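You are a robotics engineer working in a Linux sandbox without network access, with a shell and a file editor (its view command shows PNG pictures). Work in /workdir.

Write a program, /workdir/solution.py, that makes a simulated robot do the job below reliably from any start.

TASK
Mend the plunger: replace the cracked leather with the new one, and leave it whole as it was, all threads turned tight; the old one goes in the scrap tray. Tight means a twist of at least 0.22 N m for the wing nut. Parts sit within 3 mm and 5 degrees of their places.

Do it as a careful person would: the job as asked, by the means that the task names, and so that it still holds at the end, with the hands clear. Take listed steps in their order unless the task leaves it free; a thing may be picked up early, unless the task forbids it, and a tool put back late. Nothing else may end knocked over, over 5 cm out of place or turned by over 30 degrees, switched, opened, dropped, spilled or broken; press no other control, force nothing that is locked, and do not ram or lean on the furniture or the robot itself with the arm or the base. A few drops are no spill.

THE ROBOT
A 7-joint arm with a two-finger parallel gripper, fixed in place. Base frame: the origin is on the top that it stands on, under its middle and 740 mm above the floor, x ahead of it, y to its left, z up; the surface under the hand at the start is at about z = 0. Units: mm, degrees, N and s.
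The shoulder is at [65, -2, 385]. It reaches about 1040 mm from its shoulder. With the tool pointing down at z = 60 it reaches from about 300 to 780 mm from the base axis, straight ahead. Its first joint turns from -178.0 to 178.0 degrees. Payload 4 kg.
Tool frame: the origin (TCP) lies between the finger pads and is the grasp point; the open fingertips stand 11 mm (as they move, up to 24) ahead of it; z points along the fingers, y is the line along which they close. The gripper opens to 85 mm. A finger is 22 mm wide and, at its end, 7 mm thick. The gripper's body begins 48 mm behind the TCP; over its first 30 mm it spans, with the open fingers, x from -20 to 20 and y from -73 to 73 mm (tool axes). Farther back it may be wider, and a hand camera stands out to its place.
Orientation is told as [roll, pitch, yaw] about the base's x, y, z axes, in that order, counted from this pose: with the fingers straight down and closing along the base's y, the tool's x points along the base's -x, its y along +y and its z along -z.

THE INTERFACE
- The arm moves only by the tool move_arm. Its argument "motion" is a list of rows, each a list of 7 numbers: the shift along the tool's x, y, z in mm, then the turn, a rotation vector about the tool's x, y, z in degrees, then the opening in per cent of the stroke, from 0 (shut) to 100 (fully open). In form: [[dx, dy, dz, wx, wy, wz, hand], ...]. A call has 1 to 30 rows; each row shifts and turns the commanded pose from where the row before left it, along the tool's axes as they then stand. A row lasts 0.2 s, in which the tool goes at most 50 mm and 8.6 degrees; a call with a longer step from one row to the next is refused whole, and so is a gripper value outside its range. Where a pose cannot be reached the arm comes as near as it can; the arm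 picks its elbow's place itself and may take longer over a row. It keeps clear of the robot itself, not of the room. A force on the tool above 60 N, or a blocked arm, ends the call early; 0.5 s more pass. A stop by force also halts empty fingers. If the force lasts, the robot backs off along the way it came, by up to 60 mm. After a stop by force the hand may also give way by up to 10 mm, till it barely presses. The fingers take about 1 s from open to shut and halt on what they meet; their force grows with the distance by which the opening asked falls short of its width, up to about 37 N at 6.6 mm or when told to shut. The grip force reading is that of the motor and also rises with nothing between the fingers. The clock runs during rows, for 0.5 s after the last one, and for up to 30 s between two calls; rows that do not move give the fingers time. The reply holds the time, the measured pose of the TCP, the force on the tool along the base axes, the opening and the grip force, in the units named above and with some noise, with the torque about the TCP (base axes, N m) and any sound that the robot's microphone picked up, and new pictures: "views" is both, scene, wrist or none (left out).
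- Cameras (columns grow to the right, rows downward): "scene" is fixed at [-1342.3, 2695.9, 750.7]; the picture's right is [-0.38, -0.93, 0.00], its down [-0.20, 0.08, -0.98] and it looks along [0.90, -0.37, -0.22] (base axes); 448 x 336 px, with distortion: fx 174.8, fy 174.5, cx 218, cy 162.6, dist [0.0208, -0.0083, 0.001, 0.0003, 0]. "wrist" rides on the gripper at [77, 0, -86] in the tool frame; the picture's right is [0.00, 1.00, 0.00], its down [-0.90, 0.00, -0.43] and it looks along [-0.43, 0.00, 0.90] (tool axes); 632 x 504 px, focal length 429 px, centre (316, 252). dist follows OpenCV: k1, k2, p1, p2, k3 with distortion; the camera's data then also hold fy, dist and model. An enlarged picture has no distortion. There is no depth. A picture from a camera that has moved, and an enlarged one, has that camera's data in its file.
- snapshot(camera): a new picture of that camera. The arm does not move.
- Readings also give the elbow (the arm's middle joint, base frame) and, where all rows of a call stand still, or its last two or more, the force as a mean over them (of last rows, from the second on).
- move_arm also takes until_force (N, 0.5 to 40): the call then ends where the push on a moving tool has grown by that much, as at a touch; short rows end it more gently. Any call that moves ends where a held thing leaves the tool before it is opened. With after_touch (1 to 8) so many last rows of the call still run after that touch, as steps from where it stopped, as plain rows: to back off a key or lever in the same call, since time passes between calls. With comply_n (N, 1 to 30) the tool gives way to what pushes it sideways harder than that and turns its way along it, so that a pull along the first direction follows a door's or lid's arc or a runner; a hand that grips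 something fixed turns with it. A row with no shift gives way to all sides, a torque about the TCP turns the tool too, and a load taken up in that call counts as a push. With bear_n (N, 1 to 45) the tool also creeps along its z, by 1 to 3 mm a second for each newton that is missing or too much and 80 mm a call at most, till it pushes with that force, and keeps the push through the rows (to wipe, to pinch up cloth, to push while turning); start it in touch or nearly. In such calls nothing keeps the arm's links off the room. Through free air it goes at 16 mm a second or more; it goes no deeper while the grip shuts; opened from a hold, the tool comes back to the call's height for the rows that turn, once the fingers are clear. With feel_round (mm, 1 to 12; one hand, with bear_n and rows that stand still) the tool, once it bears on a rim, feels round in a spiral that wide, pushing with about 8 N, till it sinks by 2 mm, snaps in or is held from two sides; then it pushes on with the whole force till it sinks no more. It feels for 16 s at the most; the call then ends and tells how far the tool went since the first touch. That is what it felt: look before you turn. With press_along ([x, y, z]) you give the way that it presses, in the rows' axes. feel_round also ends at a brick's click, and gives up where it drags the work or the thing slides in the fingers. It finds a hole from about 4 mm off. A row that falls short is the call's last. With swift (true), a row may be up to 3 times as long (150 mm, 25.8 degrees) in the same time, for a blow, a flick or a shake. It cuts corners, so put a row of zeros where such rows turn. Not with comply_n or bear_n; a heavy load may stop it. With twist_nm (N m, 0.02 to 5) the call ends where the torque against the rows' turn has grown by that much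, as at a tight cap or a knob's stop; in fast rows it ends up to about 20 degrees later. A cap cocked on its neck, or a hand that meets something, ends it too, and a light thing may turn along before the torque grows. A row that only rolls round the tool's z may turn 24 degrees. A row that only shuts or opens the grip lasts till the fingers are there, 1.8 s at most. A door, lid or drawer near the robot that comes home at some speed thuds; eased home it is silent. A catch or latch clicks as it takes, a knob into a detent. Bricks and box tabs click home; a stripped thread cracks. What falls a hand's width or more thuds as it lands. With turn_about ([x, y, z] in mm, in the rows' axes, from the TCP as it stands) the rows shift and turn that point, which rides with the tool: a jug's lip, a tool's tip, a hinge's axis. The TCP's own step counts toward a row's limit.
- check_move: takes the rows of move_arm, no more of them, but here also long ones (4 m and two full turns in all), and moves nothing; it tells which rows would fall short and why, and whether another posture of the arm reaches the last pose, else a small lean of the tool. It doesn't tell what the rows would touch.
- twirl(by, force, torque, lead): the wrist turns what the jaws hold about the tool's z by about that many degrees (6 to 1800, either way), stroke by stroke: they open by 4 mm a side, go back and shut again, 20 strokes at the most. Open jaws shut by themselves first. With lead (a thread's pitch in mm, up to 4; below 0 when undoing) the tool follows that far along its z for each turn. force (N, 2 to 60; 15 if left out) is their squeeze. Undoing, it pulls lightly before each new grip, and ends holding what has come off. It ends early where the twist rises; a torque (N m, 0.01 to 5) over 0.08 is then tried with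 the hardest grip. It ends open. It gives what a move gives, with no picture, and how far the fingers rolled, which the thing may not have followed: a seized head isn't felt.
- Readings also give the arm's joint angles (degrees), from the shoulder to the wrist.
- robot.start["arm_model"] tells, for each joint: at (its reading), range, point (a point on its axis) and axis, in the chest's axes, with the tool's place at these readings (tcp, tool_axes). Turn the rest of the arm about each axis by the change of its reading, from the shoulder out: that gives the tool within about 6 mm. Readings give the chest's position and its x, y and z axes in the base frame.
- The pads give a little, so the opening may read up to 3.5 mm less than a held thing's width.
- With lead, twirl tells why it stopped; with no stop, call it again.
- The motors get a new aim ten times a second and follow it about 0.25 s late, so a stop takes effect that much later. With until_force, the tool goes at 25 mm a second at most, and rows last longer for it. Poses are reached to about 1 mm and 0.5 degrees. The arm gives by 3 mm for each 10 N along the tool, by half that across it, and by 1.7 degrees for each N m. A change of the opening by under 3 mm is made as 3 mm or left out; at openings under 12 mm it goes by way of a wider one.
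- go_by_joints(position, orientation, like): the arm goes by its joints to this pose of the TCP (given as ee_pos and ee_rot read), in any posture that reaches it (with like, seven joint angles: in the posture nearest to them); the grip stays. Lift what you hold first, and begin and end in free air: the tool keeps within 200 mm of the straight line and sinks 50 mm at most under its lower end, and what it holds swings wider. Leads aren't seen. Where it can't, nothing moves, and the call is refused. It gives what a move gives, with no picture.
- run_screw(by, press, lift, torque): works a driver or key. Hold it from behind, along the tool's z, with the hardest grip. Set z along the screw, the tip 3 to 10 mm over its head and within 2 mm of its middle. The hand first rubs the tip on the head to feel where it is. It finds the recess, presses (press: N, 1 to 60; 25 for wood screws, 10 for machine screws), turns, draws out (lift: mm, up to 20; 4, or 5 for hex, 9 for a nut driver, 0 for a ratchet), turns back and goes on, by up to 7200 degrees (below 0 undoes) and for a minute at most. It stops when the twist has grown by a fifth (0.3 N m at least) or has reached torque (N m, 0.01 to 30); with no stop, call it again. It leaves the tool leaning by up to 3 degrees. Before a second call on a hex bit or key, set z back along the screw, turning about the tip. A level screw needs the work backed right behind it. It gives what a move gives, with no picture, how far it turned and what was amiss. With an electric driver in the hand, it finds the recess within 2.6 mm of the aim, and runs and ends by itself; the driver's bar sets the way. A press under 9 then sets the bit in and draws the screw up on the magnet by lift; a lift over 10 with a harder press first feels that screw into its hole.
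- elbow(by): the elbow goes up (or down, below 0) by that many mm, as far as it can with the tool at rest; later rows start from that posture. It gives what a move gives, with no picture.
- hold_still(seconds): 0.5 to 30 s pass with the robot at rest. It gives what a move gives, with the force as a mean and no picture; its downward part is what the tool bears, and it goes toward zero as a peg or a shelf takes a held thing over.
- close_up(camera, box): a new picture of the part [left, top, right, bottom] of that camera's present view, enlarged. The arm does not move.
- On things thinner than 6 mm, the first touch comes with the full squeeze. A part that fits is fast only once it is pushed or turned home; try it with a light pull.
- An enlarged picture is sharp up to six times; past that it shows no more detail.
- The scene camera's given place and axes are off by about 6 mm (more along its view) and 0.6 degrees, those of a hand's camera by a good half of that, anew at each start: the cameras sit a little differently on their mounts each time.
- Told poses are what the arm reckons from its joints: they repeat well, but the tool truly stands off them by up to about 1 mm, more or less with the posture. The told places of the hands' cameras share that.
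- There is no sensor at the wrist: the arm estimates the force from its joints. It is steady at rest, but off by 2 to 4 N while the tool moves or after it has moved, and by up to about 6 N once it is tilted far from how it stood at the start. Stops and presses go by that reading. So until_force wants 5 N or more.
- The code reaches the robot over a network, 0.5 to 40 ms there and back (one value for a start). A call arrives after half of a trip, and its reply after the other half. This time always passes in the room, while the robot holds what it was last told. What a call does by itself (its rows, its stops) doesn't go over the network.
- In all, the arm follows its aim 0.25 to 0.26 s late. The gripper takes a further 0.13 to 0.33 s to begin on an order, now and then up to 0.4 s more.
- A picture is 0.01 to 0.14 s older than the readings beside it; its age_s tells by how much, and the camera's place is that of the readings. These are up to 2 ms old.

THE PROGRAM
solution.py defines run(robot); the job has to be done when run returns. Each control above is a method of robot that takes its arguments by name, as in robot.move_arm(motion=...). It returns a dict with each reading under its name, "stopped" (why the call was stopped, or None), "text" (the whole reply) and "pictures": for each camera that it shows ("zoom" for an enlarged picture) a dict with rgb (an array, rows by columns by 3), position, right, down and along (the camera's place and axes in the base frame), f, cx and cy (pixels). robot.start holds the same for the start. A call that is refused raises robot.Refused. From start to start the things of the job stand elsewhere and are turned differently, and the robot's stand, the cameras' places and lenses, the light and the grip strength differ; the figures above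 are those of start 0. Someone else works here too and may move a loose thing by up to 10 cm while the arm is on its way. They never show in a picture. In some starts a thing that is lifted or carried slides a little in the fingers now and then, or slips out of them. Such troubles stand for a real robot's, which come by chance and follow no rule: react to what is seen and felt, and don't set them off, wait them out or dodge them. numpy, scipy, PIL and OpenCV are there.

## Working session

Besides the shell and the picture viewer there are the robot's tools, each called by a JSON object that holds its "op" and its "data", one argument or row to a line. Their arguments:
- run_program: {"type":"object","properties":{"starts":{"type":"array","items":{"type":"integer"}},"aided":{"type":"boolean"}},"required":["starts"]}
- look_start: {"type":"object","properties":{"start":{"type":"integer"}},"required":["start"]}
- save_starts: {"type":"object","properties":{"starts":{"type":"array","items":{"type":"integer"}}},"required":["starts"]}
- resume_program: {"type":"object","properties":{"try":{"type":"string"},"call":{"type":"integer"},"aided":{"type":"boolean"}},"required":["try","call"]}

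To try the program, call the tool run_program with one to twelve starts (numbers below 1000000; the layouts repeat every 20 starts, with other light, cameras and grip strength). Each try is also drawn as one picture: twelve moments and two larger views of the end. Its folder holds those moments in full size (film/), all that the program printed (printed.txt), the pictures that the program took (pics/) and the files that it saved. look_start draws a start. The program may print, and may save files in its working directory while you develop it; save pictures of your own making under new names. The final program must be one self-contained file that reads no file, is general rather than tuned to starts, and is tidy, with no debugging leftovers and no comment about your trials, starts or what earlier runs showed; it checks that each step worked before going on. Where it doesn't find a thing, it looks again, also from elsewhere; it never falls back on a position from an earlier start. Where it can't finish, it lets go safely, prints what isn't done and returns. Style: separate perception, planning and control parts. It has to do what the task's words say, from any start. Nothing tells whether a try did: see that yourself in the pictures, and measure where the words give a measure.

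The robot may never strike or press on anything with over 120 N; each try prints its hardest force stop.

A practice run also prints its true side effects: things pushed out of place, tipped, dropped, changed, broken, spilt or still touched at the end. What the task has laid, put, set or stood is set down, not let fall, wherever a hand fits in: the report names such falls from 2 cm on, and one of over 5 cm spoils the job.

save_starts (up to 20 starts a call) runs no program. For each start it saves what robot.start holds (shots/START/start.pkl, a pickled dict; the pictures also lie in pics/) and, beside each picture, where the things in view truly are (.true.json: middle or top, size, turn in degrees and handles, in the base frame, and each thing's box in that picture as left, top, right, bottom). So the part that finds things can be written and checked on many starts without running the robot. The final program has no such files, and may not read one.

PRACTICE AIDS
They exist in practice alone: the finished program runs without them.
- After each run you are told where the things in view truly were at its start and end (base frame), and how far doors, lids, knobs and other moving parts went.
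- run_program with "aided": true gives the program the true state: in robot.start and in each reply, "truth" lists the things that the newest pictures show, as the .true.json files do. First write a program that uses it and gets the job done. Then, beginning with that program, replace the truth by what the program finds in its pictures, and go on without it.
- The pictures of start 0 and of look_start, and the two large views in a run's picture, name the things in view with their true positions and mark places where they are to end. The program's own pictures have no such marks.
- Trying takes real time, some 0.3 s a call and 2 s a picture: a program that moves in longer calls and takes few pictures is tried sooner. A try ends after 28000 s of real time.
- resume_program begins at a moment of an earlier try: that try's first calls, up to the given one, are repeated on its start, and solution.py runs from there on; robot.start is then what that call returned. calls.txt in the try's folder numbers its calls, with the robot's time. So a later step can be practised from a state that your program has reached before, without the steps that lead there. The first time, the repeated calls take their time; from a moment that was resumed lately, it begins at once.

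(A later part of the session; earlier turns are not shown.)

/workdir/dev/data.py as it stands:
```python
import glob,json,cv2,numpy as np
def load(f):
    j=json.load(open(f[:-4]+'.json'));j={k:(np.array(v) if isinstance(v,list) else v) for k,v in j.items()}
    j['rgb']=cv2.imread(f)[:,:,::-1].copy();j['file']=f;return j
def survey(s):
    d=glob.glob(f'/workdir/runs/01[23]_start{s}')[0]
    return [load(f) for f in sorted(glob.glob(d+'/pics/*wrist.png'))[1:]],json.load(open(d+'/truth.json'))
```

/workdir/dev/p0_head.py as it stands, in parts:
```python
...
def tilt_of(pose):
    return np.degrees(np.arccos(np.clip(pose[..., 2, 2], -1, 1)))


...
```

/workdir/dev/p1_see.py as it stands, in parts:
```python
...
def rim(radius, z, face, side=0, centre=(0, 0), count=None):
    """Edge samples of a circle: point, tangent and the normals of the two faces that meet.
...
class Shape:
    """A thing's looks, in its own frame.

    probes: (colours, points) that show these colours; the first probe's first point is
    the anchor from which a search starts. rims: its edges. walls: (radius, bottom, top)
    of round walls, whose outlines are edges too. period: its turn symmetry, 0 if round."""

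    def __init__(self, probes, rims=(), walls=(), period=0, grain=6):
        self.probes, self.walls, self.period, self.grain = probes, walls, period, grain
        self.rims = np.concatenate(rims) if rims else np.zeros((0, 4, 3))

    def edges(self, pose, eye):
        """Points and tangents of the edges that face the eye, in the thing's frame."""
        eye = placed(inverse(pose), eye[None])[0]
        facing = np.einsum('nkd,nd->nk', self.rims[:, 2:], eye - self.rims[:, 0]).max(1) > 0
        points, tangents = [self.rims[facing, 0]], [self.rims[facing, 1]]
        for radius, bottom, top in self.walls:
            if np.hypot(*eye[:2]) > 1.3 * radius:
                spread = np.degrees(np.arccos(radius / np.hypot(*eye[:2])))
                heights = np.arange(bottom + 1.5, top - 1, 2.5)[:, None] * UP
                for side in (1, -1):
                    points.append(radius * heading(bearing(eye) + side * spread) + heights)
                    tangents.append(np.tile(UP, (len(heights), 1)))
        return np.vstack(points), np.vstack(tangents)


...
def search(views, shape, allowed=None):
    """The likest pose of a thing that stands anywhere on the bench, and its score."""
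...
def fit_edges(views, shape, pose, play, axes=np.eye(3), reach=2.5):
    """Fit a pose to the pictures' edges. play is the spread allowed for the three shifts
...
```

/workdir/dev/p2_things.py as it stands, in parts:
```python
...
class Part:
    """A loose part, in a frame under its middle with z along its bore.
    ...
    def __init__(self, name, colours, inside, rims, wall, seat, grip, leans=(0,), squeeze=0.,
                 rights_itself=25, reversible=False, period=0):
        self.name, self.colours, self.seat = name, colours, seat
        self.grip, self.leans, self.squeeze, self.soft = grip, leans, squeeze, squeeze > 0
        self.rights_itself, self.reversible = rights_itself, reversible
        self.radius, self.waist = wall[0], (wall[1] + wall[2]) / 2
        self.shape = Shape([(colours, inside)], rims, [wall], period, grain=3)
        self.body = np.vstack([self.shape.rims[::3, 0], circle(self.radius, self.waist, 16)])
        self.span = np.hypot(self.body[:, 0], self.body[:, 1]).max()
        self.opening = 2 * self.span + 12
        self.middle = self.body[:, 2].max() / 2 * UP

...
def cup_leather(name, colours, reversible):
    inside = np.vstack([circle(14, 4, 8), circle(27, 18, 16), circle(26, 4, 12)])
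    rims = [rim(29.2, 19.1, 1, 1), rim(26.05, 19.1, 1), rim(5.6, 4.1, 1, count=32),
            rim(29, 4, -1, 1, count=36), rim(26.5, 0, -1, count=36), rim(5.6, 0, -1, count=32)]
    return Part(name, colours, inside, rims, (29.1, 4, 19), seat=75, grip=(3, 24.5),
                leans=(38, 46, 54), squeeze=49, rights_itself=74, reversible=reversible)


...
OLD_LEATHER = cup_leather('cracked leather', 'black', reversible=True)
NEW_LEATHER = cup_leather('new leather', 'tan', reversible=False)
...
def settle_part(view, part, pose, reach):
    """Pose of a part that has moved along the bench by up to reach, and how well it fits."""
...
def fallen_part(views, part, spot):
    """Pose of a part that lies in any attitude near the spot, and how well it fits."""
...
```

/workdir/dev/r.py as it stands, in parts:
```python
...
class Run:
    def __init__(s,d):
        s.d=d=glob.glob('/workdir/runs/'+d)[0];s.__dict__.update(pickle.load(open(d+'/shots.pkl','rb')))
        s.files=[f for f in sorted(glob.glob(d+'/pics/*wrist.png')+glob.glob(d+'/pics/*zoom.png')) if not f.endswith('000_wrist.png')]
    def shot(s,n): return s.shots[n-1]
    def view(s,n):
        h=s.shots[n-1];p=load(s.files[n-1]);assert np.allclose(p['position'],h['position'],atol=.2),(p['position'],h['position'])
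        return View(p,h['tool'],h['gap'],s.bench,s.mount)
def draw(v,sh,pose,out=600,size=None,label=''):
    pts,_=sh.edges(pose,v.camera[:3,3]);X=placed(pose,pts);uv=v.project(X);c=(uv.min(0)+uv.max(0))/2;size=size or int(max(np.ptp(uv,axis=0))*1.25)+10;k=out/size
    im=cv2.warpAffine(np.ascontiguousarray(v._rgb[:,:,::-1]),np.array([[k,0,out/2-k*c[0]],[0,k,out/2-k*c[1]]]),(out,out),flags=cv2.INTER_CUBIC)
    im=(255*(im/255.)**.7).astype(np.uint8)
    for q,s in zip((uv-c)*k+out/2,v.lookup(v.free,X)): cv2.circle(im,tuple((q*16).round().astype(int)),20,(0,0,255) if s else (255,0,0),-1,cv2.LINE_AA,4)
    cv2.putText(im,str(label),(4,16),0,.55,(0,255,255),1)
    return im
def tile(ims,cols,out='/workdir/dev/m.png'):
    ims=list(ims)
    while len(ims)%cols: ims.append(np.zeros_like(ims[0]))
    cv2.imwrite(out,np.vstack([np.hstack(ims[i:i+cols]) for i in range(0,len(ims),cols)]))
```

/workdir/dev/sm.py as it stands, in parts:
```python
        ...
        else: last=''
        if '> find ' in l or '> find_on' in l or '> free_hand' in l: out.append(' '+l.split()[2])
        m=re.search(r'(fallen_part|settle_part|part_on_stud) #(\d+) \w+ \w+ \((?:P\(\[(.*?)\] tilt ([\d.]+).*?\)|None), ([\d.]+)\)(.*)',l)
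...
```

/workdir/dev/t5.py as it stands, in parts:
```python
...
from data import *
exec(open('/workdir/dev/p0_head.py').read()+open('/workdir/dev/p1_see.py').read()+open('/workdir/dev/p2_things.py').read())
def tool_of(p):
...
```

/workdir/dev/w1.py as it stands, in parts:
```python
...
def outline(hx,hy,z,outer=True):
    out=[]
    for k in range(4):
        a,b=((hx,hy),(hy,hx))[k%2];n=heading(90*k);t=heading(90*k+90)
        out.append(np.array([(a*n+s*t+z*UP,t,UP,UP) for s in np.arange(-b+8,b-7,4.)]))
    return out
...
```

{"op": "run_program", "data": {
  "starts": [40,41,42,45,48,50,51,58,59,49],
  "aided": true
}}

```text
start 40: the program ran to its end; ended at 750 s after 495 calls; force stops 0; side effects: none; picture: runs/026_start40/film.png
truly, at the start (base frame, mm): new leather middle [731.0, 336.0, 10.0], turned -98.0 degrees; brass ring middle [550.0, 380.0, 93.0], turned 180.0 degrees; valve cage middle [550.0, 380.0, 125.0], turned 180.0 degrees; wing nut middle [550.0, 380.0, 155.0], turned 180.0 degrees; cracked leather middle [550.0, 380.0, 85.0], turned 180.0 degrees; scrap tin top [310.0, 380.0, 4.0], turned 180.0 degrees; scrap tray middle [310.0, 380.0, 13.0], turned 180.0 degrees
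truly, at the end (base frame, mm): new leather middle [550.0, 380.0, 84.0], turned -179.0 degrees; brass ring middle [550.0, 379.0, 93.0], turned -129.0 degrees; valve cage middle [551.0, 380.0, 125.0], turned 44.0 degrees; wing nut middle [550.0, 380.0, 155.0], turned -158.0 degrees; cracked leather middle [310.0, 379.0, 14.0], turned 121.0 degrees; scrap tin top [310.0, 380.0, 4.0], turned 180.0 degrees; leaflet middle [653.0, 103.0, 133.0], turned 170.0 degrees; scrap tray middle [310.0, 380.0, 13.0], turned 180.0 degrees; press block middle [750.0, 580.0, 11.0], turned 168.0 degrees
DROP valve cage [394. 532. 117.] 217
Trouble with the valve cage: it slipped out of the fingers.
DROP brass ring [390. 519. 121.] 211
Trouble with the brass ring: it slipped out of the fingers.
The plunger is mended.
END 749.9

start 41: the program ran to its end; ended at 660 s after 445 calls; force stops 0; side effects: none; picture: runs/026_start41/film.png
truly, at the start (base frame, mm): new leather middle [509.0, 269.0, 10.0], turned 101.0 degrees; brass ring middle [339.0, 368.0, 93.0], turned 45.0 degrees; valve cage middle [339.0, 368.0, 125.0], turned 45.0 degrees; wing nut middle [339.0, 368.0, 155.0], turned 45.0 degrees; cracked leather middle [339.0, 368.0, 85.0], turned 45.0 degrees; scrap tin top [509.0, 537.0, 4.0], turned 45.0 degrees; leaflet middle [31.0, 479.0, 133.0], turned 65.0 degrees
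truly, at the end (base frame, mm): new leather middle [340.0, 367.0, 84.0], turned 136.0 degrees; brass ring middle [340.0, 367.0, 93.0], turned 16.0 degrees; valve cage middle [339.0, 368.0, 125.0], turned 40.0 degrees; wing nut middle [339.0, 368.0, 155.0], turned 19.0 degrees; cracked leather middle [512.0, 538.0, 14.0], turned 180.0 degrees; scrap tin top [509.0, 537.0, 4.0], turned 45.0 degrees; scrap tray middle [509.0, 537.0, 13.0], turned 45.0 degrees; leaflet middle [31.0, 479.0, 133.0], turned 65.0 degrees; press block middle [339.0, 85.0, 11.0], turned 33.0 degrees
DROP wing nut [290. 500. 169.] 142
Trouble with the wing nut: it slipped out of the fingers.
DROP brass ring [358. 579.  22.] 213
Trouble with the brass ring: it slipped out of the fingers.
The plunger is mended.
END 660.3

start 42: the program ran to its end; ended at 905 s after 667 calls; force stops 0; side effects: none; picture: runs/026_start42/film.png
truly, at the start (base frame, mm): new leather middle [735.0, -37.0, 10.0], turned -93.0 degrees; brass ring middle [552.0, -14.0, 93.0], turned 135.0 degrees; valve cage middle [552.0, -14.0, 125.0], turned 135.0 degrees; wing nut middle [552.0, -14.0, 155.0], turned 135.0 degrees; cracked leather middle [552.0, -14.0, 85.0], turned 135.0 degrees; scrap tin top [382.0, 156.0, 4.0], turned 135.0 degrees
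truly, at the end (base frame, mm): new leather middle [552.0, -14.0, 84.0], turned 122.0 degrees; brass ring middle [552.0, -14.0, 93.0], turned 133.0 degrees; valve cage middle [552.0, -14.0, 125.0], turned 134.0 degrees; wing nut middle [552.0, -14.0, 155.0], turned 161.0 degrees; cracked leather middle [383.0, 156.0, 14.0], turned 121.0 degrees; scrap tin top [382.0, 156.0, 4.0], turned 135.0 degrees; scrap tray middle [382.0, 156.0, 13.0], turned 135.0 degrees; leaflet middle [459.0, -329.0, 133.0], turned 140.0 degrees
DROP wing nut [640.  90.  32.] 135
Trouble with the wing nut: it slipped out of the fingers.
DROP cracked leather [389. 225. 198.] 289
Trouble with the cracked leather: it slipped out of the fingers.
Trouble with the cracked leather: it is not where it was.
Trouble with the cracked leather: it is not where it was.
Trouble with the cracked leather: it is not where it was.
Trouble with the cracked leather: it is not where it was.
Trouble with the cracked leather: it is not where it was.
Trouble with the cracked leather: it is not where it was.
DROP new leather [650. -18. 195.] 97
Trouble with the new leather: it slipped out of the fingers.
The plunger is mended.
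END 905.0

start 45: the program ran to its end; ended at 944 s after 726 calls; force stops 0; side effects: none; picture: runs/026_start45/film.png
truly, at the start (base frame, mm): new leather middle [545.0, 424.0, 10.0], turned 94.0 degrees; brass ring middle [450.0, 330.0, 93.0], turned 180.0 degrees; valve cage middle [450.0, 330.0, 125.0], turned 180.0 degrees; wing nut middle [450.0, 330.0, 155.0], turned 180.0 degrees; cracked leather middle [450.0, 330.0, 85.0], turned 180.0 degrees; scrap tin top [210.0, 330.0, 4.0], turned 180.0 degrees; scrap tray middle [210.0, 330.0, 13.0], turned 180.0 degrees
truly, at the end (base frame, mm): new leather middle [450.0, 330.0, 84.0], turned 168.0 degrees; brass ring middle [450.0, 330.0, 93.0], turned 158.0 degrees; valve cage middle [450.0, 330.0, 125.0], turned -180.0 degrees; wing nut middle [450.0, 330.0, 155.0], turned -156.0 degrees; cracked leather middle [211.0, 330.0, 14.0], turned 142.0 degrees; scrap tin top [210.0, 330.0, 4.0], turned 180.0 degrees; scrap tray middle [210.0, 330.0, 13.0], turned 180.0 degrees; leaflet middle [583.0, 14.0, 133.0], turned -162.0 degrees; press block middle [650.0, 530.0, 11.0], turned 168.0 degrees
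DROP new leather [446. 328. 291.] 5
Trouble with the new leather: it slipped out of the fingers.
DROP brass ring [444. 327. 206.] 7
Trouble with the brass ring: it slipped out of the fingers.
Trouble with the brass ring: there is no clear way to it.
DROP wing nut [430. 471.  32.] 141
Trouble with the wing nut: it slipped out of the fingers.
The plunger is mended.
END 943.8

start 48: the program ran to its end; ended at 767 s after 545 calls; force stops 0; side effects: none; picture: runs/026_start48/film.png
truly, at the start (base frame, mm): new leather middle [559.0, -86.0, 10.0], turned 147.0 degrees; brass ring middle [622.0, 85.0, 93.0], turned 45.0 degrees; valve cage middle [622.0, 85.0, 125.0], turned 45.0 degrees; cracked leather middle [622.0, 85.0, 85.0], turned 45.0 degrees; scrap tin top [792.0, 255.0, 4.0], turned 45.0 degrees; press block middle [622.0, -198.0, 11.0], turned 33.0 degrees; leaflet middle [375.0, 133.0, 133.0], turned 39.0 degrees
truly, at the end (base frame, mm): new leather middle [622.0, 85.0, 84.0], turned -4.0 degrees; brass ring middle [622.0, 85.0, 93.0], turned 52.0 degrees; valve cage middle [622.0, 84.0, 125.0], turned 44.0 degrees; wing nut middle [622.0, 85.0, 155.0], turned -16.0 degrees; cracked leather middle [794.0, 254.0, 14.0], turned 52.0 degrees; scrap tin top [793.0, 254.0, 4.0], turned 45.0 degrees; leaflet middle [375.0, 133.0, 133.0], turned 39.0 degrees; scrap tray middle [793.0, 254.0, 13.0], turned 45.0 degrees
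DROP wing nut [710. -10.  44.] 128
Trouble with the wing nut: it slipped out of the fingers.
Trouble with the cracked leather: it slipped out of the fingers.
DROP cracked leather [672. 253.  59.] 176
Trouble with the cracked leather: it slipped out of the fingers.
DROP new leather [560. -85.  31.] 181
Trouble with the new leather: it slipped out of the fingers.
Trouble with the brass ring: the fingers did not close on it.
The plunger is mended.
END 767.2

start 50: the program ran to its end; ended at 658 s after 455 calls; force stops 0; side effects: none; picture: runs/026_start50/film.png
truly, at the start (base frame, mm): brass ring middle [550.0, 70.0, 93.0], turned 0.0 degrees; valve cage middle [550.0, 70.0, 125.0], turned 0.0 degrees; cracked leather middle [550.0, 70.0, 85.0], turned 0.0 degrees; leaflet middle [363.0, 347.0, 133.0], turned -18.0 degrees
truly, at the end (base frame, mm): new leather middle [550.0, 70.0, 84.0], turned 55.0 degrees; brass ring middle [550.0, 70.0, 93.0], turned -1.0 degrees; valve cage middle [550.0, 70.0, 125.0], turned 0.0 degrees; wing nut middle [550.0, 70.0, 155.0], turned -14.0 degrees; scrap tray middle [789.0, 70.0, 13.0], turned 0.0 degrees; leaflet middle [363.0, 347.0, 133.0], turned -18.0 degrees; press block middle [350.0, -130.0, 11.0], turned -12.0 degrees
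DROP cracked leather [551.  70. 144.] 0
Trouble with the cracked leather: it slipped out of the fingers.
DROP new leather [489. -80. 167.] 162
Trouble with the new leather: it slipped out of the fingers.
The plunger is mended.
END 657.9

start 51: the program ran to its end; ended at 2996 s after 4167 calls; force stops 0; side effects: ham leaflet was pushed out of place; picture: runs/026_start51/film.png
truly, at the start (base frame, mm): new leather middle [501.0, 29.0, 10.0], turned -113.0 degrees; brass ring middle [622.0, 155.0, 93.0], turned 45.0 degrees; valve cage middle [622.0, 155.0, 125.0], turned 45.0 degrees; wing nut middle [622.0, 155.0, 155.0], turned 45.0 degrees; cracked leather middle [622.0, 155.0, 85.0], turned 45.0 degrees; scrap tin top [792.0, 325.0, 4.0], turned 45.0 degrees
truly, at the end (base frame, mm): valve cage middle [710.0, -50.0, 18.0], turned -33.0 degrees; scrap tin top [792.0, 325.0, 4.0], turned 45.0 degrees; press block middle [622.0, -127.0, 11.0], turned 33.0 degrees
is not where it was.
Trouble with the cracked leather: it is not where it was.
Trouble with the cracked leather: there is no clear way to the tray.
Trouble with the cracked leather: the fingers did not close on it.
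Trouble with the cracked leather: there is no clear way to the tray.
Trouble with the cracked leather: there is no clear way to the tray.
Trouble with the cracked leather: there is no clear way to the tray.
Trouble with the cracked leather: there is no clear way to the tray.
Trouble with the cracked leather: there is no clear way to a free spot.
Trouble with the cracked leather: there is no clear way to a free spot.
Trouble with the cracked leather: there is no clear way to a free spot.
Trouble with the cracked leather: there is no clear way to a free spot.
Trouble with the cracked leather: there is no clear way to a free spot.
Trouble with the cracked leather: there is no clear way to a free spot.
Trouble with the cracked leather: it is not where it was.
Trouble with the cracked leather: it is not where it was.
Trouble with the cracked leather: it is not where it was.
Trouble with the cracked leather: it is not to be found.
Trouble with the cracked leather: it is not to be found.
Trouble with the cracked leather: there is no clear way to the tray.
Trouble with the cracked leather: there is no clear way to the tray.
Trouble with the cracked leather: it is not where it was.
Trouble with the cracked leather: there is no clear way to it.
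Trouble with the cracked leather: there is no clear way to it.
Trouble with the cracked leather: it is not where it was.
Trouble with the cracked leather: it is not to be found.
Trouble with the cracked leather: it is not to be found.
Trouble with the cracked leather: it is not to be found.
Trouble with the cracked leather: it is not to be found.
Trouble with the cracked leather: it is not to be found.
Trouble with the cracked leather: it is not to be found.
Trouble with the cracked leather: it is not where it was.
Trouble with the cracked leather: it is not where it was.
Trouble with the cracked leather: there is no clear way to it.
Trouble with the cracked leather: it is not where it was.
Trouble with the cracked leather: it is not to be found.
Giving up: too much went wrong.
Not done: the cracked leather is not in the scrap tray; the new leather is not in its place; the brass ring is not in its place; the valve cage is not in its place; the wing nut is not in its place; the wing nut is not tightened.
END 2996.1

start 58: the program ran to its end; ended at 648 s after 458 calls; force stops 0; side effects: plunger cup old was dropped, not set down; picture: runs/026_start58/film.png
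truly, at the start (base frame, mm): new leather middle [805.0, 360.0, 10.0], turned 9.0 degrees; brass ring middle [500.0, 380.0, 93.0], turned 180.0 degrees; valve cage middle [500.0, 380.0, 125.0], turned 180.0 degrees; wing nut middle [500.0, 380.0, 155.0], turned 180.0 degrees; cracked leather middle [500.0, 380.0, 85.0], turned 180.0 degrees; scrap tin top [260.0, 380.0, 4.0], turned 180.0 degrees; scrap tray middle [260.0, 380.0, 13.0], turned 180.0 degrees
truly, at the end (base frame, mm): new leather middle [500.0, 380.0, 84.0], turned -53.0 degrees; brass ring middle [500.0, 380.0, 93.0], turned 143.0 degrees; valve cage middle [500.0, 380.0, 125.0], turned 152.0 degrees; wing nut middle [500.0, 380.0, 155.0], turned -168.0 degrees; cracked leather middle [244.0, 389.0, 14.0], turned 136.0 degrees; scrap tin top [260.0, 380.0, 4.0], turned 180.0 degrees; leaflet middle [649.0, 119.0, 133.0], turned -162.0 degrees; scrap tray middle [260.0, 380.0, 13.0], turned 180.0 degrees; press block middle [700.0, 580.0, 11.0], turned 168.0 degrees
DROP brass ring [460. 270.  84.] 118
Trouble with the brass ring: it slipped out of the fingers.
DROP cracked leather [244. 390.  84.] 256
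Trouble with the cracked leather: it slipped out of the fingers.
DROP valve cage [390. 501.  31.] 162
Trouble with the valve cage: it slipped out of the fingers.
The plunger is mended.
END 647.8

start 59: the program ran to its end; ended at 834 s after 604 calls; force stops 0; side effects: none; picture: runs/026_start59/film.png
truly, at the start (base frame, mm): new leather middle [568.0, -65.0, 10.0], turned 106.0 degrees; brass ring middle [552.0, 85.0, 93.0], turned 45.0 degrees; valve cage middle [552.0, 85.0, 125.0], turned 45.0 degrees; wing nut middle [552.0, 85.0, 155.0], turned 45.0 degrees; cracked leather middle [552.0, 85.0, 85.0], turned 45.0 degrees; scrap tin top [721.0, 254.0, 4.0], turned 45.0 degrees
truly, at the end (base frame, mm): new leather middle [552.0, 85.0, 84.0], turned -50.0 degrees; brass ring middle [552.0, 85.0, 93.0], turned -5.0 degrees; valve cage middle [551.0, 84.0, 125.0], turned 87.0 degrees; wing nut middle [552.0, 85.0, 155.0], turned -15.0 degrees; cracked leather middle [722.0, 255.0, 14.0], turned -75.0 degrees; scrap tin top [722.0, 255.0, 4.0], turned 45.0 degrees; leaflet middle [318.0, 208.0, 133.0], turned 62.0 degrees; scrap tray middle [722.0, 255.0, 13.0], turned 45.0 degrees
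DROP wing nut [640.  53. 197.] 94
Trouble with the wing nut: it slipped out of the fingers.
Trouble with the brass ring: it slipped out of the fingers.
DROP new leather [575. -66.  53.] 153
Trouble with the new leather: it slipped out of the fingers.
Trouble with the new leather: it slipped out of the fingers.
DROP valve cage [549.  91. 199.] 6
Trouble with the valve cage: it slipped out of the fingers.
The plunger is mended.
END 834.2

start 49: the program ran to its end; ended at 640 s after 447 calls; force stops 0; side effects: none; picture: runs/026_start49/film.png
truly, at the start (base frame, mm): new leather middle [513.0, 434.0, 10.0], turned -55.0 degrees; brass ring middle [450.0, 280.0, 93.0], turned 180.0 degrees; valve cage middle [450.0, 280.0, 125.0], turned 180.0 degrees; wing nut middle [450.0, 280.0, 155.0], turned 180.0 degrees; cracked leather middle [450.0, 280.0, 85.0], turned 180.0 degrees; scrap tin top [210.0, 280.0, 4.0], turned 180.0 degrees; leaflet middle [480.0, 19.0, 133.0], turned 162.0 degrees
truly, at the end (base frame, mm): new leather middle [450.0, 280.0, 84.0], turned -94.0 degrees; brass ring middle [451.0, 280.0, 93.0], turned -134.0 degrees; valve cage middle [451.0, 280.0, 125.0], turned 180.0 degrees; wing nut middle [450.0, 280.0, 155.0], turned 179.0 degrees; cracked leather middle [187.0, 292.0, 14.0], turned 171.0 degrees; scrap tin top [210.0, 280.0, 4.0], turned 180.0 degrees; leaflet middle [480.0, 19.0, 133.0], turned 162.0 degrees; scrap tray middle [210.0, 280.0, 13.0], turned 180.0 degrees; press block middle [650.0, 480.0, 11.0], turned 168.0 degrees
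DROP cracked leather [186. 302. 113.] 264
Trouble with the cracked leather: it slipped out of the fingers.
DROP brass ring [288. 435.  56.] 224
Trouble with the brass ring: it slipped out of the fingers.
The plunger is mended.
END 640.0
```

```bash
cd /workdir; python3 dev/sm.py '026_*' | grep -vE '^  screw|: (z[0-9]+/t[01]( feel)? ?)+$' | sed -E "s/it slipped out of the fingers/slip/; s/free_hand/fh/g; s/( short)+/ short+/g" | cut -c1-260 | awk '/^026_start51/{n=0;s=1} /^026_start58/{s=0} {if(!s||n++<12)print}'
```

```text
026_start40 
  47.8 remove wing nu: z64/t1(#26 fit 0.34)
  214.4 remove valve c: !!'slip' fh find fallen#32(t179.6 f0.64 true z0.0 t180)
  265.6 remove brass r: !!'slip' fh find fallen#37(t0.2 f0.92 true z0.0 t0)
  359.7 add new lea: z138/t2 feel z75/t0
  460.8 add valve c: short+ find fallen#64(t89.9 f0.72 true z-7.0 t90)
  504.2 add valve c: settle#66(t89.9 f0.00 true z-7.0 t90)
  565.7 add wing nu: z152/t0(#80 fit 0.49)
026_start41 
  44.2 remove wing nu: !!'slip' fh find fallen#30(t0.6 f0.80 true z0.0 t0)
  250.5 remove brass r: !!'slip' fh find fallen#39(t1.1 f0.74 true z0.0 t0)
026_start42 
  44.8 remove wing nu: !!'slip' fh find fallen#30(t1.1 f0.74 true z0.0 t0)
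  279.4 remove cracked: !!'slip' fh find fallen#41(t178.7 f0.51)
  325.4 remove cracked: settle#42(t178.7 f0.44) !!'it is not where it was' fh find fallen#46(t178.6 f0.51)
  341.5 remove cracked: settle#47(t178.6 f0.43) !!'it is not where it was' fh find fallen#51(t177.2 f0.50)
  362.5 remove cracked: settle#52(t177.2 f0.34) !!'it is not where it was' fh find fallen#56(t177.7 f0.49)
  384.2 remove cracked: settle#57(t177.7 f0.32) !!'it is not where it was' fh find fallen#61(t178.4 f0.47)
  406.9 remove cracked: settle#62(t178.4 f0.43) !!'it is not where it was' fh find fallen#66(t178.1 f0.54)
  426.3 remove cracked: settle#67(t178.1 f0.36) !!'it is not where it was' fh find fallen#71(t178.0 f0.49)
  445.3 remove cracked: settle#73(t178.0 f0.48) find fallen#81(t178.4 f0.56 true z4.0 t180)
  500.6 add new lea: !!'slip' fh find fallen#89(t164.9 f0.61 true z-1.0 t165)
  546.7 add new lea: settle#90(t164.9 f0.54 true z-1.0 t165) settle#91(t164.9 f0.49 true z-1.0 t165) find fallen#97(t1.9 f0.78 true z0.0 t0)
026_start45 
  301.1 add new lea: !!'slip' fh find find_on_stud part_o#44(t0.0 f0.00 true z-1.0 t168) part_o#45(t0.0 f0.00 true z-1.0 t168) fallen#49(t165.9 f0.65 true z-1.0 t168)
  361.1 add new lea: settle#50(t165.9 f0.47 true z-1.0 t168) settle#51(t165.9 f0.41 true z-1.0 t168) short+ z58/t96(#53 fit 0.48) find fallen#57(t0.8 f0.86 true z0.0 t0)
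  471.0 add brass r: !!'slip' fh find find_on_stud part_o#68(t0.0 f0.00 true z0.0 t180) part_o#69(t0.0 f0.00 true z0.0 t180) short+ fallen#74(t3.0 f0.68 true z0.0 t180)
  542.6 add brass r: short+ !!'there is no clear way to it' fh find short+ fallen#78(t0.4 f0.88 true z0.0 t180)
  589.0 add brass r: short+
  643.3 add brass r: z79/t180
  709.2 add wing nu: !!'slip' fh find short+ fallen#101(t1.0 f0.81 true z0.0 t0)
026_start48 
  46.5 remove wing nu: z64/t1(#27 fit 0.47) !!'slip' fh find fallen#31(t1.5 f0.68 true z0.0 t0)
  297.6 remove cracked: !!'slip' fh find fallen#42(t0.6 f0.77 true z0.0 t0)
  336.7 remove cracked: !!'slip' fh find fallen#48(t0.5 f0.86 true z0.0 t0)
  397.7 add new lea: !!'slip' fh find fallen#61(t0.7 f0.89 true z0.0 t0)
  432.2 add new lea: z137/t3 feel z75/t2
  480.9 add brass r: settle#70(t0.0 f0.00 true z0.0 t0) !!'the fingers did not close on it' fh find fallen#74(t0.3 f0.84 true z0.0 t0)
026_start49 
  257.2 remove cracked: !!'slip' fh find fallen#39(t0.9 f0.75 true z4.0 t0)
  355.7 add brass r: !!'slip' fh find fallen#54(t179.5 f0.77 true z0.0 t0)
026_start50 
  259.9 remove cracked: !!'slip' fh find find_on_stud
  330.1 add new lea: !!'slip' fh find fallen#46(t0.8 f0.79 true z0.0 t0)
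026_start51 
  209.2 remove valve c: !!'slip' fh !!'something is in the way at a free spot' fh
  281.0 remove cracked: !!'slip' fh find find_on_stud part_o#36(t0.0 f0.00 true z0.0 t180) part_o#37(t0.0 f0.00 true z0.0 t180) fallen#41(t177.0 f0.57 true z0.0 t180)
  325.8 remove cracked: settle#42(t177.0 f0.47 true z0.0 t180) settle#43(t177.0 f0.32 true z0.0 t180) z57/t180(#44 fit 0.46) !!'there is no clear way to the tray' fh short+ find fallen#50(t179.5 f0.56 true z0.0 t180)
  382.5 remove cracked: settle#51(t179.5 f0.43 true z0.0 t180) !!'it is not where it was' fh find fallen#55(t176.0 f0.52 true z0.0 t180)
  404.9 remove cracked: settle#56(t176.0 f0.46 true z0.0 t180) settle#57(t176.0 f0.32 true z0.0 t180) !!'there is no clear way to the tray' fh find fallen#64(t179.2 f0.56 true z0.0 t180)
  459.0 remove cracked: settle#66(t179.2 f0.49 true z0.0 t180) !!'there is no clear way to the tray' fh find fallen#73(t179.3 f0.59)
  513.8 remove cracked: settle#74(t179.3 f0.41) !!'it is not where it was' fh find fallen#78(t179.7 f0.60)
  543.1 remove cracked: settle#79(t179.7 f0.44) !!'it is not where it was' fh find fallen#83(t177.7 f0.52)
  573.5 remove cracked: settle#84(t177.7 f0.46) settle#85(t177.7 f0.35) !!'there is no clear way to the tray' fh find fallen#92(t175.3 f0.50 true z0.0 t180)
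  635.4 remove cracked: settle#93(t175.3 f0.48 true z0.0 t180) settle#94(t175.3 f0.00 true z0.0 t180) !!'the fingers did not close on it' fh find fallen#98(t175.6 f0.56 true z0.0 t180)
  669.7 remove cracked: settle#99(t175.6 f0.47 true z0.0 t180) settle#100(t175.6 f0.34 true z0.0 t180) !!'there is no clear way to the tray' fh find fallen#107(t177.7 f0.58 true z0.0 t180)
026_start58 
  242.7 remove brass r: !!'slip' fh find fallen#36(t180.0 f0.83 true z0.0 t0)
  287.5 remove cracked: !!'slip' fh find fallen#42(t0.5 f0.80 true z4.0 t0)
  381.3 add brass r: z153/t5 feel z79/t0(#55 fit 0.43)
  415.4 add valve c: !!'slip' fh find fallen#62(t0.8 f0.67 true z0.0 t0)
026_start59 
  43.6 remove wing nu: !!'slip' fh find fallen#29(t89.1 f0.58 true z-7.0 t90)
  243.9 remove brass r: !!'slip' fh find fallen#37(t179.8 f0.78 true z0.0 t0)
  322.9 add new lea: !!'slip' fh find fallen#48(t0.5 f0.82 true z0.0 t0)
  364.3 add new lea: !!'slip' fh find fallen#55(t0.4 f0.90 true z0.0 t0)
  489.6 add valve c: !!'slip' fh find find_on_stud part_o#73(t0.0 f0.00 true z0.0 t0) part_o#74(t0.0 f0.00 true z0.0 t0) fallen#78(t0.1 f0.72 true z0.0 t0)
  575.5 add wing nu: find fallen#93(t90.4 f0.74 true z-6.0 t90)
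  612.2 add wing nu: find fallen#101(t0.6 f0.76 true z0.0 t0)
```

```bash
cd /workdir; cat > dev/w6.py <<'E'
import sys;sys.path.insert(0,'dev')
from r import *
ims=[]
for d,n,part,views in (('026_start51',41,OLD_LEATHER,(39,40,41,42)),('026_start42',41,OLD_LEATHER,(39,40,41,42)),('026_start45',49,NEW_LEATHER,(47,48,49,50))):
    R=Run(d);L=open(R.d+'/log.txt').read();import re
    c=np.array(re.search(r'fallen_part #%d \w+ \w+ \(P\(\[(.*?)\]'%n,L)[1].split(),float);c[2]=15
    p,f=fallen_part([R.view(k) for k in (n-2,n-1,n)],part,c);print(p[:3,3],tilt_of(p),f,R.shot(n)['truth'].get(part.name))
    ims+=[draw(R.view(k),part.shape,p,350,label=k) for k in views]
tile(ims,4)
E
python3 dev/w6.py | cut -c1-300
```

```text
Traceback (most recent call last):
  File "/workdir/dev/w6.py", line 7, in <module>
    p,f=fallen_part([R.view(k) for k in (n-2,n-1,n)],part,c);print(p[:3,3],tilt_of(p),f,R.shot(n)['truth'].get(part.name))
                     ~~~~~~^^^
  File "/workdir/dev/r.py", line 12, in view
    h=s.shots[n-1];p=load(s.files[n-1]);assert np.allclose(p['position'],h['position'],atol=.2),(p['position'],h['position'])
                                               ~~~~~~~~~~~^^^^^^^^^^^^^^^^^^^^^^^^^^^^^^^^^^^^^
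AssertionError: (array([642.5,  79.9, 261.1]), array([805.8,  39.3, 204.6]))
```

View /workdir/dev/m.png

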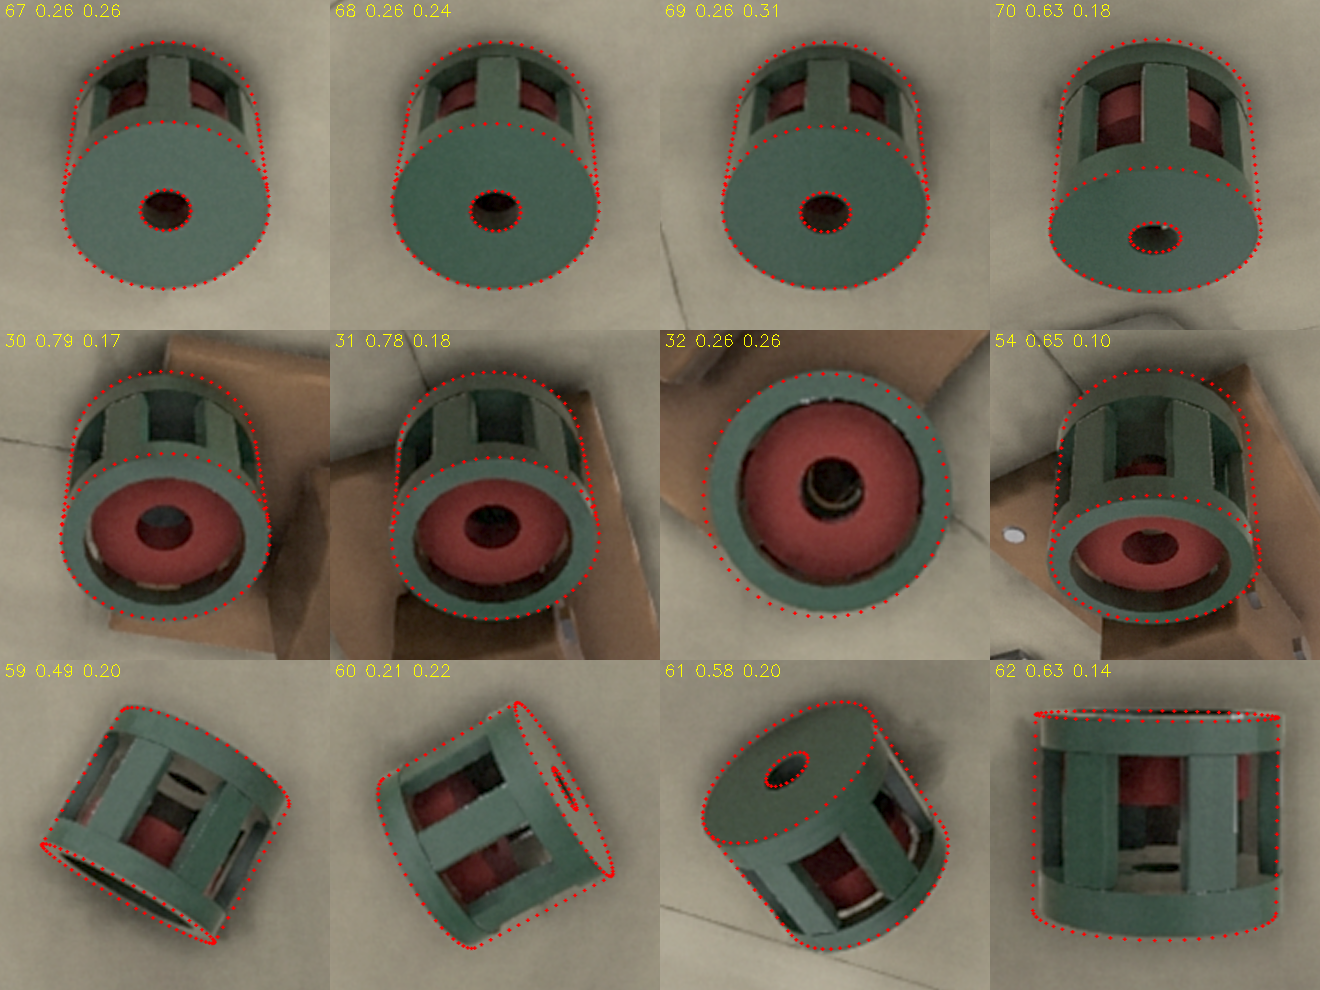

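```bash
cd /workdir; f() { awk -v a=$2 -v b=$3 '$1>=a && $1<=b' runs/$1/log.txt | grep -vE 'stops so far: [0-9]+$|stopped in row.*changed' | sed -E 's/ +/ /g' | cut -c1-${4:-210}; }; f 026_start51 222 250 | head -32; echo; f 026_start51 335 362 | head -24
```

```text
 222.2 = part_in_hand #28 valve cage (P([-0.4 0.3 31.75] tilt 179.7 yaw 149), 0.93) slide [0.0, -0.5, 0.3, -0.2] world P([622.42 154.76 178.35] tilt 0.2 yaw -135) TRUE [622.0, 155.0] z0 178.0 yaw 45.0 tilt 0 0.
 222.2 > set_down . a free spot 
 222.2 > reach . a free spot 57.20 
 225.6 travel . -> True [620.5, -9.6, 97.0] [0.0, 0.3, 179.2] F[-0.9, -0.6, -1.0] Mz 0.24 gap 44.3/34 J[3, 54, 8, 82, -9, 44, 7]
 225.6 = part_in_hand #29 valve cage (P([-0.18 0.27 32.2 ] tilt 179.7 yaw 149), 0.94) slide [0.0, -0.3, 0.2, 0.2] world P([620.48 -9.87 64.8 ] tilt 0.5 yaw -150) TRUE [620.0, -10.0] z0 65.0 yaw 30.0 tilt 0 0.0s
 228.4 grip 70.00 -> None [619.7, -10.4, 53.8] [0.1, 0.1, 178.8] F[0.8, -0.8, 0.4] Mz 0.18 gap 69.7/0 J[3, 58, 7, 82, -10, 40, 7]
 230.1 grip 0.00 -> None [619.7, -10.3, 53.7] [0.1, 0.1, 178.8] F[0.8, -0.9, 0.5] Mz 0.19 gap 44.8/33 J[3, 58, 7, 82, -10, 40, 7]
 230.1 DROP valve cage
 230.1 !! set_down Trouble('it slipped out of the fingers')
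 230.1 !! remove Trouble('it slipped out of the fingers')
 230.1 > free_hand 
 233.3 > set_down . a free spot 
 233.3 > reach . a free spot 57.20 
 234.9 travel . -> True [619.7, -10.2, 97.4] [0.1, -0.1, 149.2] F[-0.3, -0.7, -1.5] Mz 0.15 gap 44.8/33 J[7, 54, 15, 82, -17, 46, -17]
 234.9 = part_in_hand #30 valve cage (P([-10.57 0.25 40.79] tilt 158.1 yaw 148), 0.50) slide [-22.0, -10.7, 0.2, 8.8] world P([610.4 -5.03 56.63] tilt 22.0 yaw -178) TRUE [619.0, -10.0] z0 44.0 yaw 0.0 tilt 0 0
 237.9 approach P([615.38 -7.08 37.93] tilt 158.0 yaw -31) -> True [616.2, -7.3, 58.2] [0.1, 21.8, 149.2] F[-1.4, -0.1, -1.3] Mz 0.21 gap 44.8/33 J[20, 55, 20, 104, -22, 6, -19]
 239.1 approach P([615.38 -7.08 37.93] tilt 158.0 yaw -31) -> True [617.7, -8.4, 54.7] [0.0, 22.0, 149.2] F[-2.0, 2.0, -1.7] Mz 0.18 gap 44.8/33 J[19, 55, 20, 104, -22, 6, -19]
 240.2 approach P([615.38 -7.08 37.93] tilt 158.0 yaw -31) -> True [617.8, -8.4, 52.2] [-0.1, 22.2, 149.1] F[-0.5, 0.5, 2.1] Mz 0.28 gap 44.8/34 J[19, 56, 20, 104, -22, 5, -19]
 240.2 !! set_down Trouble('something is in the way at a free spot')
 240.2 !! free_hand Trouble('something is in the way at a free spot')
 240.2 > free_hand 
 243.4 > set_down . a free spot 
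 243.4 > reach . a free spot 57.20 
 247.5 travel . -> True [707.5, -44.8, 106.8] [-0.1, 21.9, 115.9] F[-0.5, -0.6, -1.4] Mz 0.16 gap 44.8/33 J[11, 60, 12, 72, 16, 42, -81]
 247.5 = part_in_hand #31 valve cage (P([-12.89 -0.19 51.67] tilt 157.3 yaw 147), 0.90) slide [-0.7, -2.3, -0.4, 10.9] world P([710.95 -51.26 54.05] tilt 0.8 yaw 147) TRUE [710.0, -51.0] z0 55.0 yaw -33.0 tilt 

 336.2 approach P([683. 89.13 21.38] tilt 170.0 yaw -39) -> False [683.8, 89.3, 22.2] [0.0, -10.1, 141.3] F[-0.6, 0.2, 1.4] Mz 0.25 gap 70.5/0 J[6, 74, 4, 49, -12, 65, -38]
 336.9 = settle_part #43 cracked leather (P([682.22 89.32 20.59] tilt 177.0 yaw -171), 0.32) TRUE [680.0, 91.0] z0 0.0 yaw 5.0 tilt 180 0.1s
 339.0 grip 49 -> None [682.9, 88.6, 22.7] [-0.4, -9.8, 141.6] F[-2.0, 0.3, 2.1] Mz 0.08 gap 53.2/18 J[6, 74, 4, 50, -12, 64, -37]
 340.7 = part_in_hand #44 cracked leather (P([-2.3 -0.45 4.71] tilt 11.1 yaw 135), 0.46) slide [-1.4, -1.0, -0.7, 2.4] world P([680.48 90.98 75.55] tilt 178.5 yaw -174) TRUE [680.0, 90.0] z0 57.0 yaw 5.0 tilt 1
 340.7 > find_tray 
 340.7 > reach . a viewpoint 
 344.6 travel . -> True [668.3, 339.6, 222.1] [-0.1, 22.0, 172.4] F[-1.2, 0.1, 0.6] Mz 0.19 gap 53.2/17 J[41, 51, 11, 66, 8, 47, -47]
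 344.6 > set_down . the tray 
 344.6 > reach . the tray 70.40 
 344.6 !! reach NoWay('there is no clear way to the tray')
 344.6 !! set_down NoWay('there is no clear way to the tray')
 344.6 !! remove NoWay('there is no clear way to the tray')
 344.6 > free_hand 
 347.2 > set_down . a free spot 
 347.2 > reach . a free spot 70.40 
 347.2 SHORT would fall short: row 16 (row 16: joint 4, 6 at its end (1 is at the shoulder); short by 18.0 mm and 4.0 degrees; another posture of the arm reaches the last pose)
 356.4 travel . -> True [392.1, 542.4, 89.8] [0.0, -12.1, -125.8] F[-0.4, -0.4, -1.2] Mz 0.11 gap 53.2/17 J[58, 74, 2, 35, -3, 82, -3]
 356.4 = part_in_hand #46 cracked leather (P([-2.59 0.57 5.46] tilt 10.8 yaw 135), 0.50) slide [-0.3, -0.3, 1.0, 0.7] world P([390.41 539.08 85. ] tilt 178.4 yaw -81) TRUE [390.0, 540.0] z0 65.0 yaw 97.0 tilt 1
 359.8 approach P([392.47 542.4 19.89] tilt 168.0 yaw 54) -> False [393.7, 543.4, 22.6] [0.1, -11.8, -125.8] F[-1.6, -2.0, 5.2] Mz 0.22 gap 53.2/18 J[58, 80, 2, 34, -3, 77, -3]
 359.8 > let_go 
 361.5 grip 70.40 -> None [393.7, 543.4, 22.5] [0.0, -11.8, -125.7] F[-1.0, -1.0, 0.5] Mz 0.19 gap 70.5/0 J[58, 80, 2, 34, -3, 77, -3]
```

```bash
cd /workdir; sed -i "s|sorted(glob.glob(d+'/pics/\*wrist.png')+glob.glob(d+'/pics/\*zoom.png'))|sorted(glob.glob(d+'/pics/*wrist.png')+glob.glob(d+'/pics/*zoom.png'),key=lambda f:int(f.split('/')[-1].split('_')[0]))|; s|if not f.endswith('000_wrist.png')|if not f.endswith('/000_wrist.png')|" dev/r.py; python3 dev/w6.py | cut -c1-300; python3 - <<'E'
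import sys;sys.path.insert(0,'dev')
from r import *
R=Run('026_start51');last=None
for n,s in enumerate(R.shots,1):
    t=s['truth'].get('leaflet')
    if t:
        c=np.array(t['centre'])
        if last is None or np.linalg.norm(c-last)>3: print(n,s['t'],c,t['yaw'],t.get('tilt'))
        last=c;tl=s['t']
E
```

```text
[680.12  90.36  18.07] 177.0174251924477 0.582359 {'name': 'cracked leather', 'centre': [680.0, 91.0, 10.0], 'size': [58.0, 58.0, 19.0], 'yaw': 5.0, 'tilt': 180, 'foot_top_z': [0.0, 19.0]}
[444.6  260.22  19.01] 178.6435514324392 0.506089 None
[348.87 362.19  24.39] 165.8267129051105 0.64449906 {'name': 'new leather', 'centre': [351.0, 362.0, 15.0], 'size': [58.0, 58.0, 19.0], 'yaw': -106.0, 'tilt': 168, 'foot_top_z': [-1.0, 32.0]}
6 28.7 [449. 311. 133.] 38.0 0
239 1519.2 [-752. -601.  133.] 74.0 0
241 1541.7 [-757. -599.  133.] 76.0 0
265 1677.9 [449. 311. 133.] 38.0 0
```

View /workdir/dev/m.png

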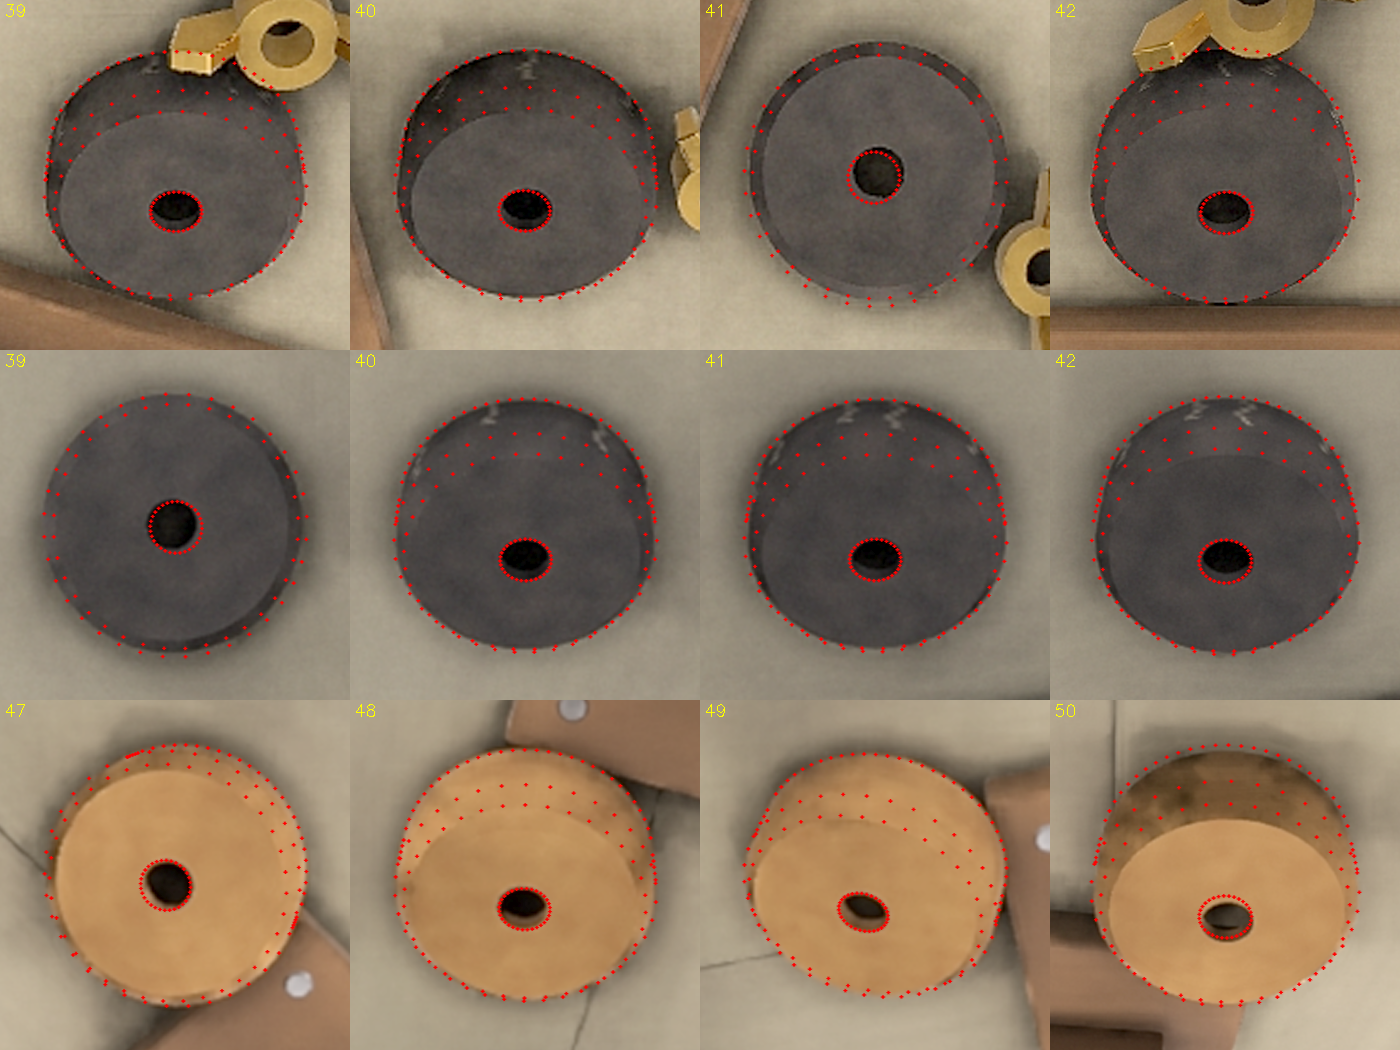

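```bash
cd /workdir; python3 - <<'E'
p='dev/p1_see.py';s=open(p).read()
s=s.replace('''    of round walls, whose outlines are edges too. period: its turn symmetry, 0 if round."""

    def __init__(self, probes, rims=(), walls=(), period=0, grain=6):
        self.probes, self.walls, self.period, self.grain = probes, walls, period, grain
        self.rims = np.concatenate(rims) if rims else np.zeros((0, 4, 3))
''','''    of round walls, whose outlines are edges too. bends: rims so blunt that they show only
    in outline. period: its turn symmetry, 0 if round. grain: the step of a search."""

    def __init__(self, probes, rims=(), walls=(), bends=(), period=0, grain=6):
        self.probes, self.walls, self.period, self.grain = probes, walls, period, grain
        self.rims = np.concatenate([np.zeros((0, 4, 3)), *rims, *bends])
        self.blunt = np.arange(len(self.rims)) >= sum(map(len, rims))
''')
s=s.replace('''        facing = np.einsum('nkd,nd->nk', self.rims[:, 2:], eye - self.rims[:, 0]).max(1) > 0
''','''        faces = np.einsum('nkd,nd->nk', self.rims[:, 2:], eye - self.rims[:, 0]) > 0
        facing = faces.any(1) & ~(self.blunt & faces.all(1))
''')
open(p,'w').write(s)
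p='dev/p2_things.py';s=open(p).read()
s=s.replace("rights_itself=25, reversible=False, period=0):","rights_itself=25, reversible=False, bends=(), period=0):")
s=s.replace("rims, [wall], period, grain=3)","rims, [wall], bends, period, grain=3)")
s=s.replace('''            rim(29, 4, -1, 1, count=36), rim(26.5, 0, -1, count=36), rim(5.6, 0, -1, count=32)]
    return Part(name, colours, inside, rims, (29.1, 4, 19), seat=75, grip=(3, 24.5),
                leans=(38, 46, 54), squeeze=49, rights_itself=74, reversible=reversible)''','''            rim(25, 0, -1, count=36), rim(5.6, 0, -1, count=32)]
    return Part(name, colours, inside, rims, (29.1, 4, 19), seat=75, grip=(3, 24.5),
                leans=(38, 46, 54), squeeze=49, rights_itself=74, reversible=reversible,
                bends=[rim(29, 4, -1, 1, count=36)])''')
open(p,'w').write(s)
E
cat > dev/w7.py <<'E'
import sys,re;sys.path.insert(0,'dev')
from r import *
sets=[]
for d,n,part in (('026_start51',41,OLD_LEATHER),('026_start51',55,OLD_LEATHER),('026_start42',41,OLD_LEATHER),('026_start45',49,NEW_LEATHER),('026_start42',89,NEW_LEATHER)):
    R=Run(d);L=open(R.d+'/log.txt').read()
    c=np.array(re.search(r'fallen_part #%d \w+ \w+ \(P\(\[(.*?)\]'%n,L)[1].split(),float);c[2]=15
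    vs=[R.view(k) for k in (n-2,n-1,n)];p,f=fallen_part(vs,part,c);print(tilt_of(p),f,settle_part(R.view(n+1),part,p,14)[1]);sets.append((vs,p))
for rb in (24,24.5,25,25.5,26):
  out=[]
  for rs,zs in ((29,4),(28.5,3),(28,2.5),(29,5),(28.5,4)):
    rims=[rim(29.2,19.1,1,1),rim(26.05,19.1,1),rim(5.6,4.1,1,count=32),rim(rb,0,-1,count=36),rim(5.6,0,-1,count=32)]
    sh=Shape([],rims,[(29.1,4,19)],[rim(rs,zs,-1,1,count=36)])
    out.append(np.mean([fit_edges(vs,sh,p,(3,3,3,8,8,8),reach=1.5)[1] for vs,p in sets]))
  print(rb,np.round(out,3))
E
python3 dev/w7.py
```

```text
178.92794712147503 0.6686556 0.72250795
179.52628601860658 0.61632127 0.61925936
178.52125081986148 0.61069226 0.6344138
167.49043034209353 0.8314732 0.84973437
164.49033402317355 0.7686702 0.6751006
24 [0.52 0.55 0.55 0.58 0.59]
24.5 [0.62 0.63 0.65 0.67 0.69]
25 [0.69 0.71 0.71 0.75 0.76]
25.5 [0.65 0.68 0.66 0.69 0.7 ]
26 [0.6  0.62 0.62 0.62 0.64]
```

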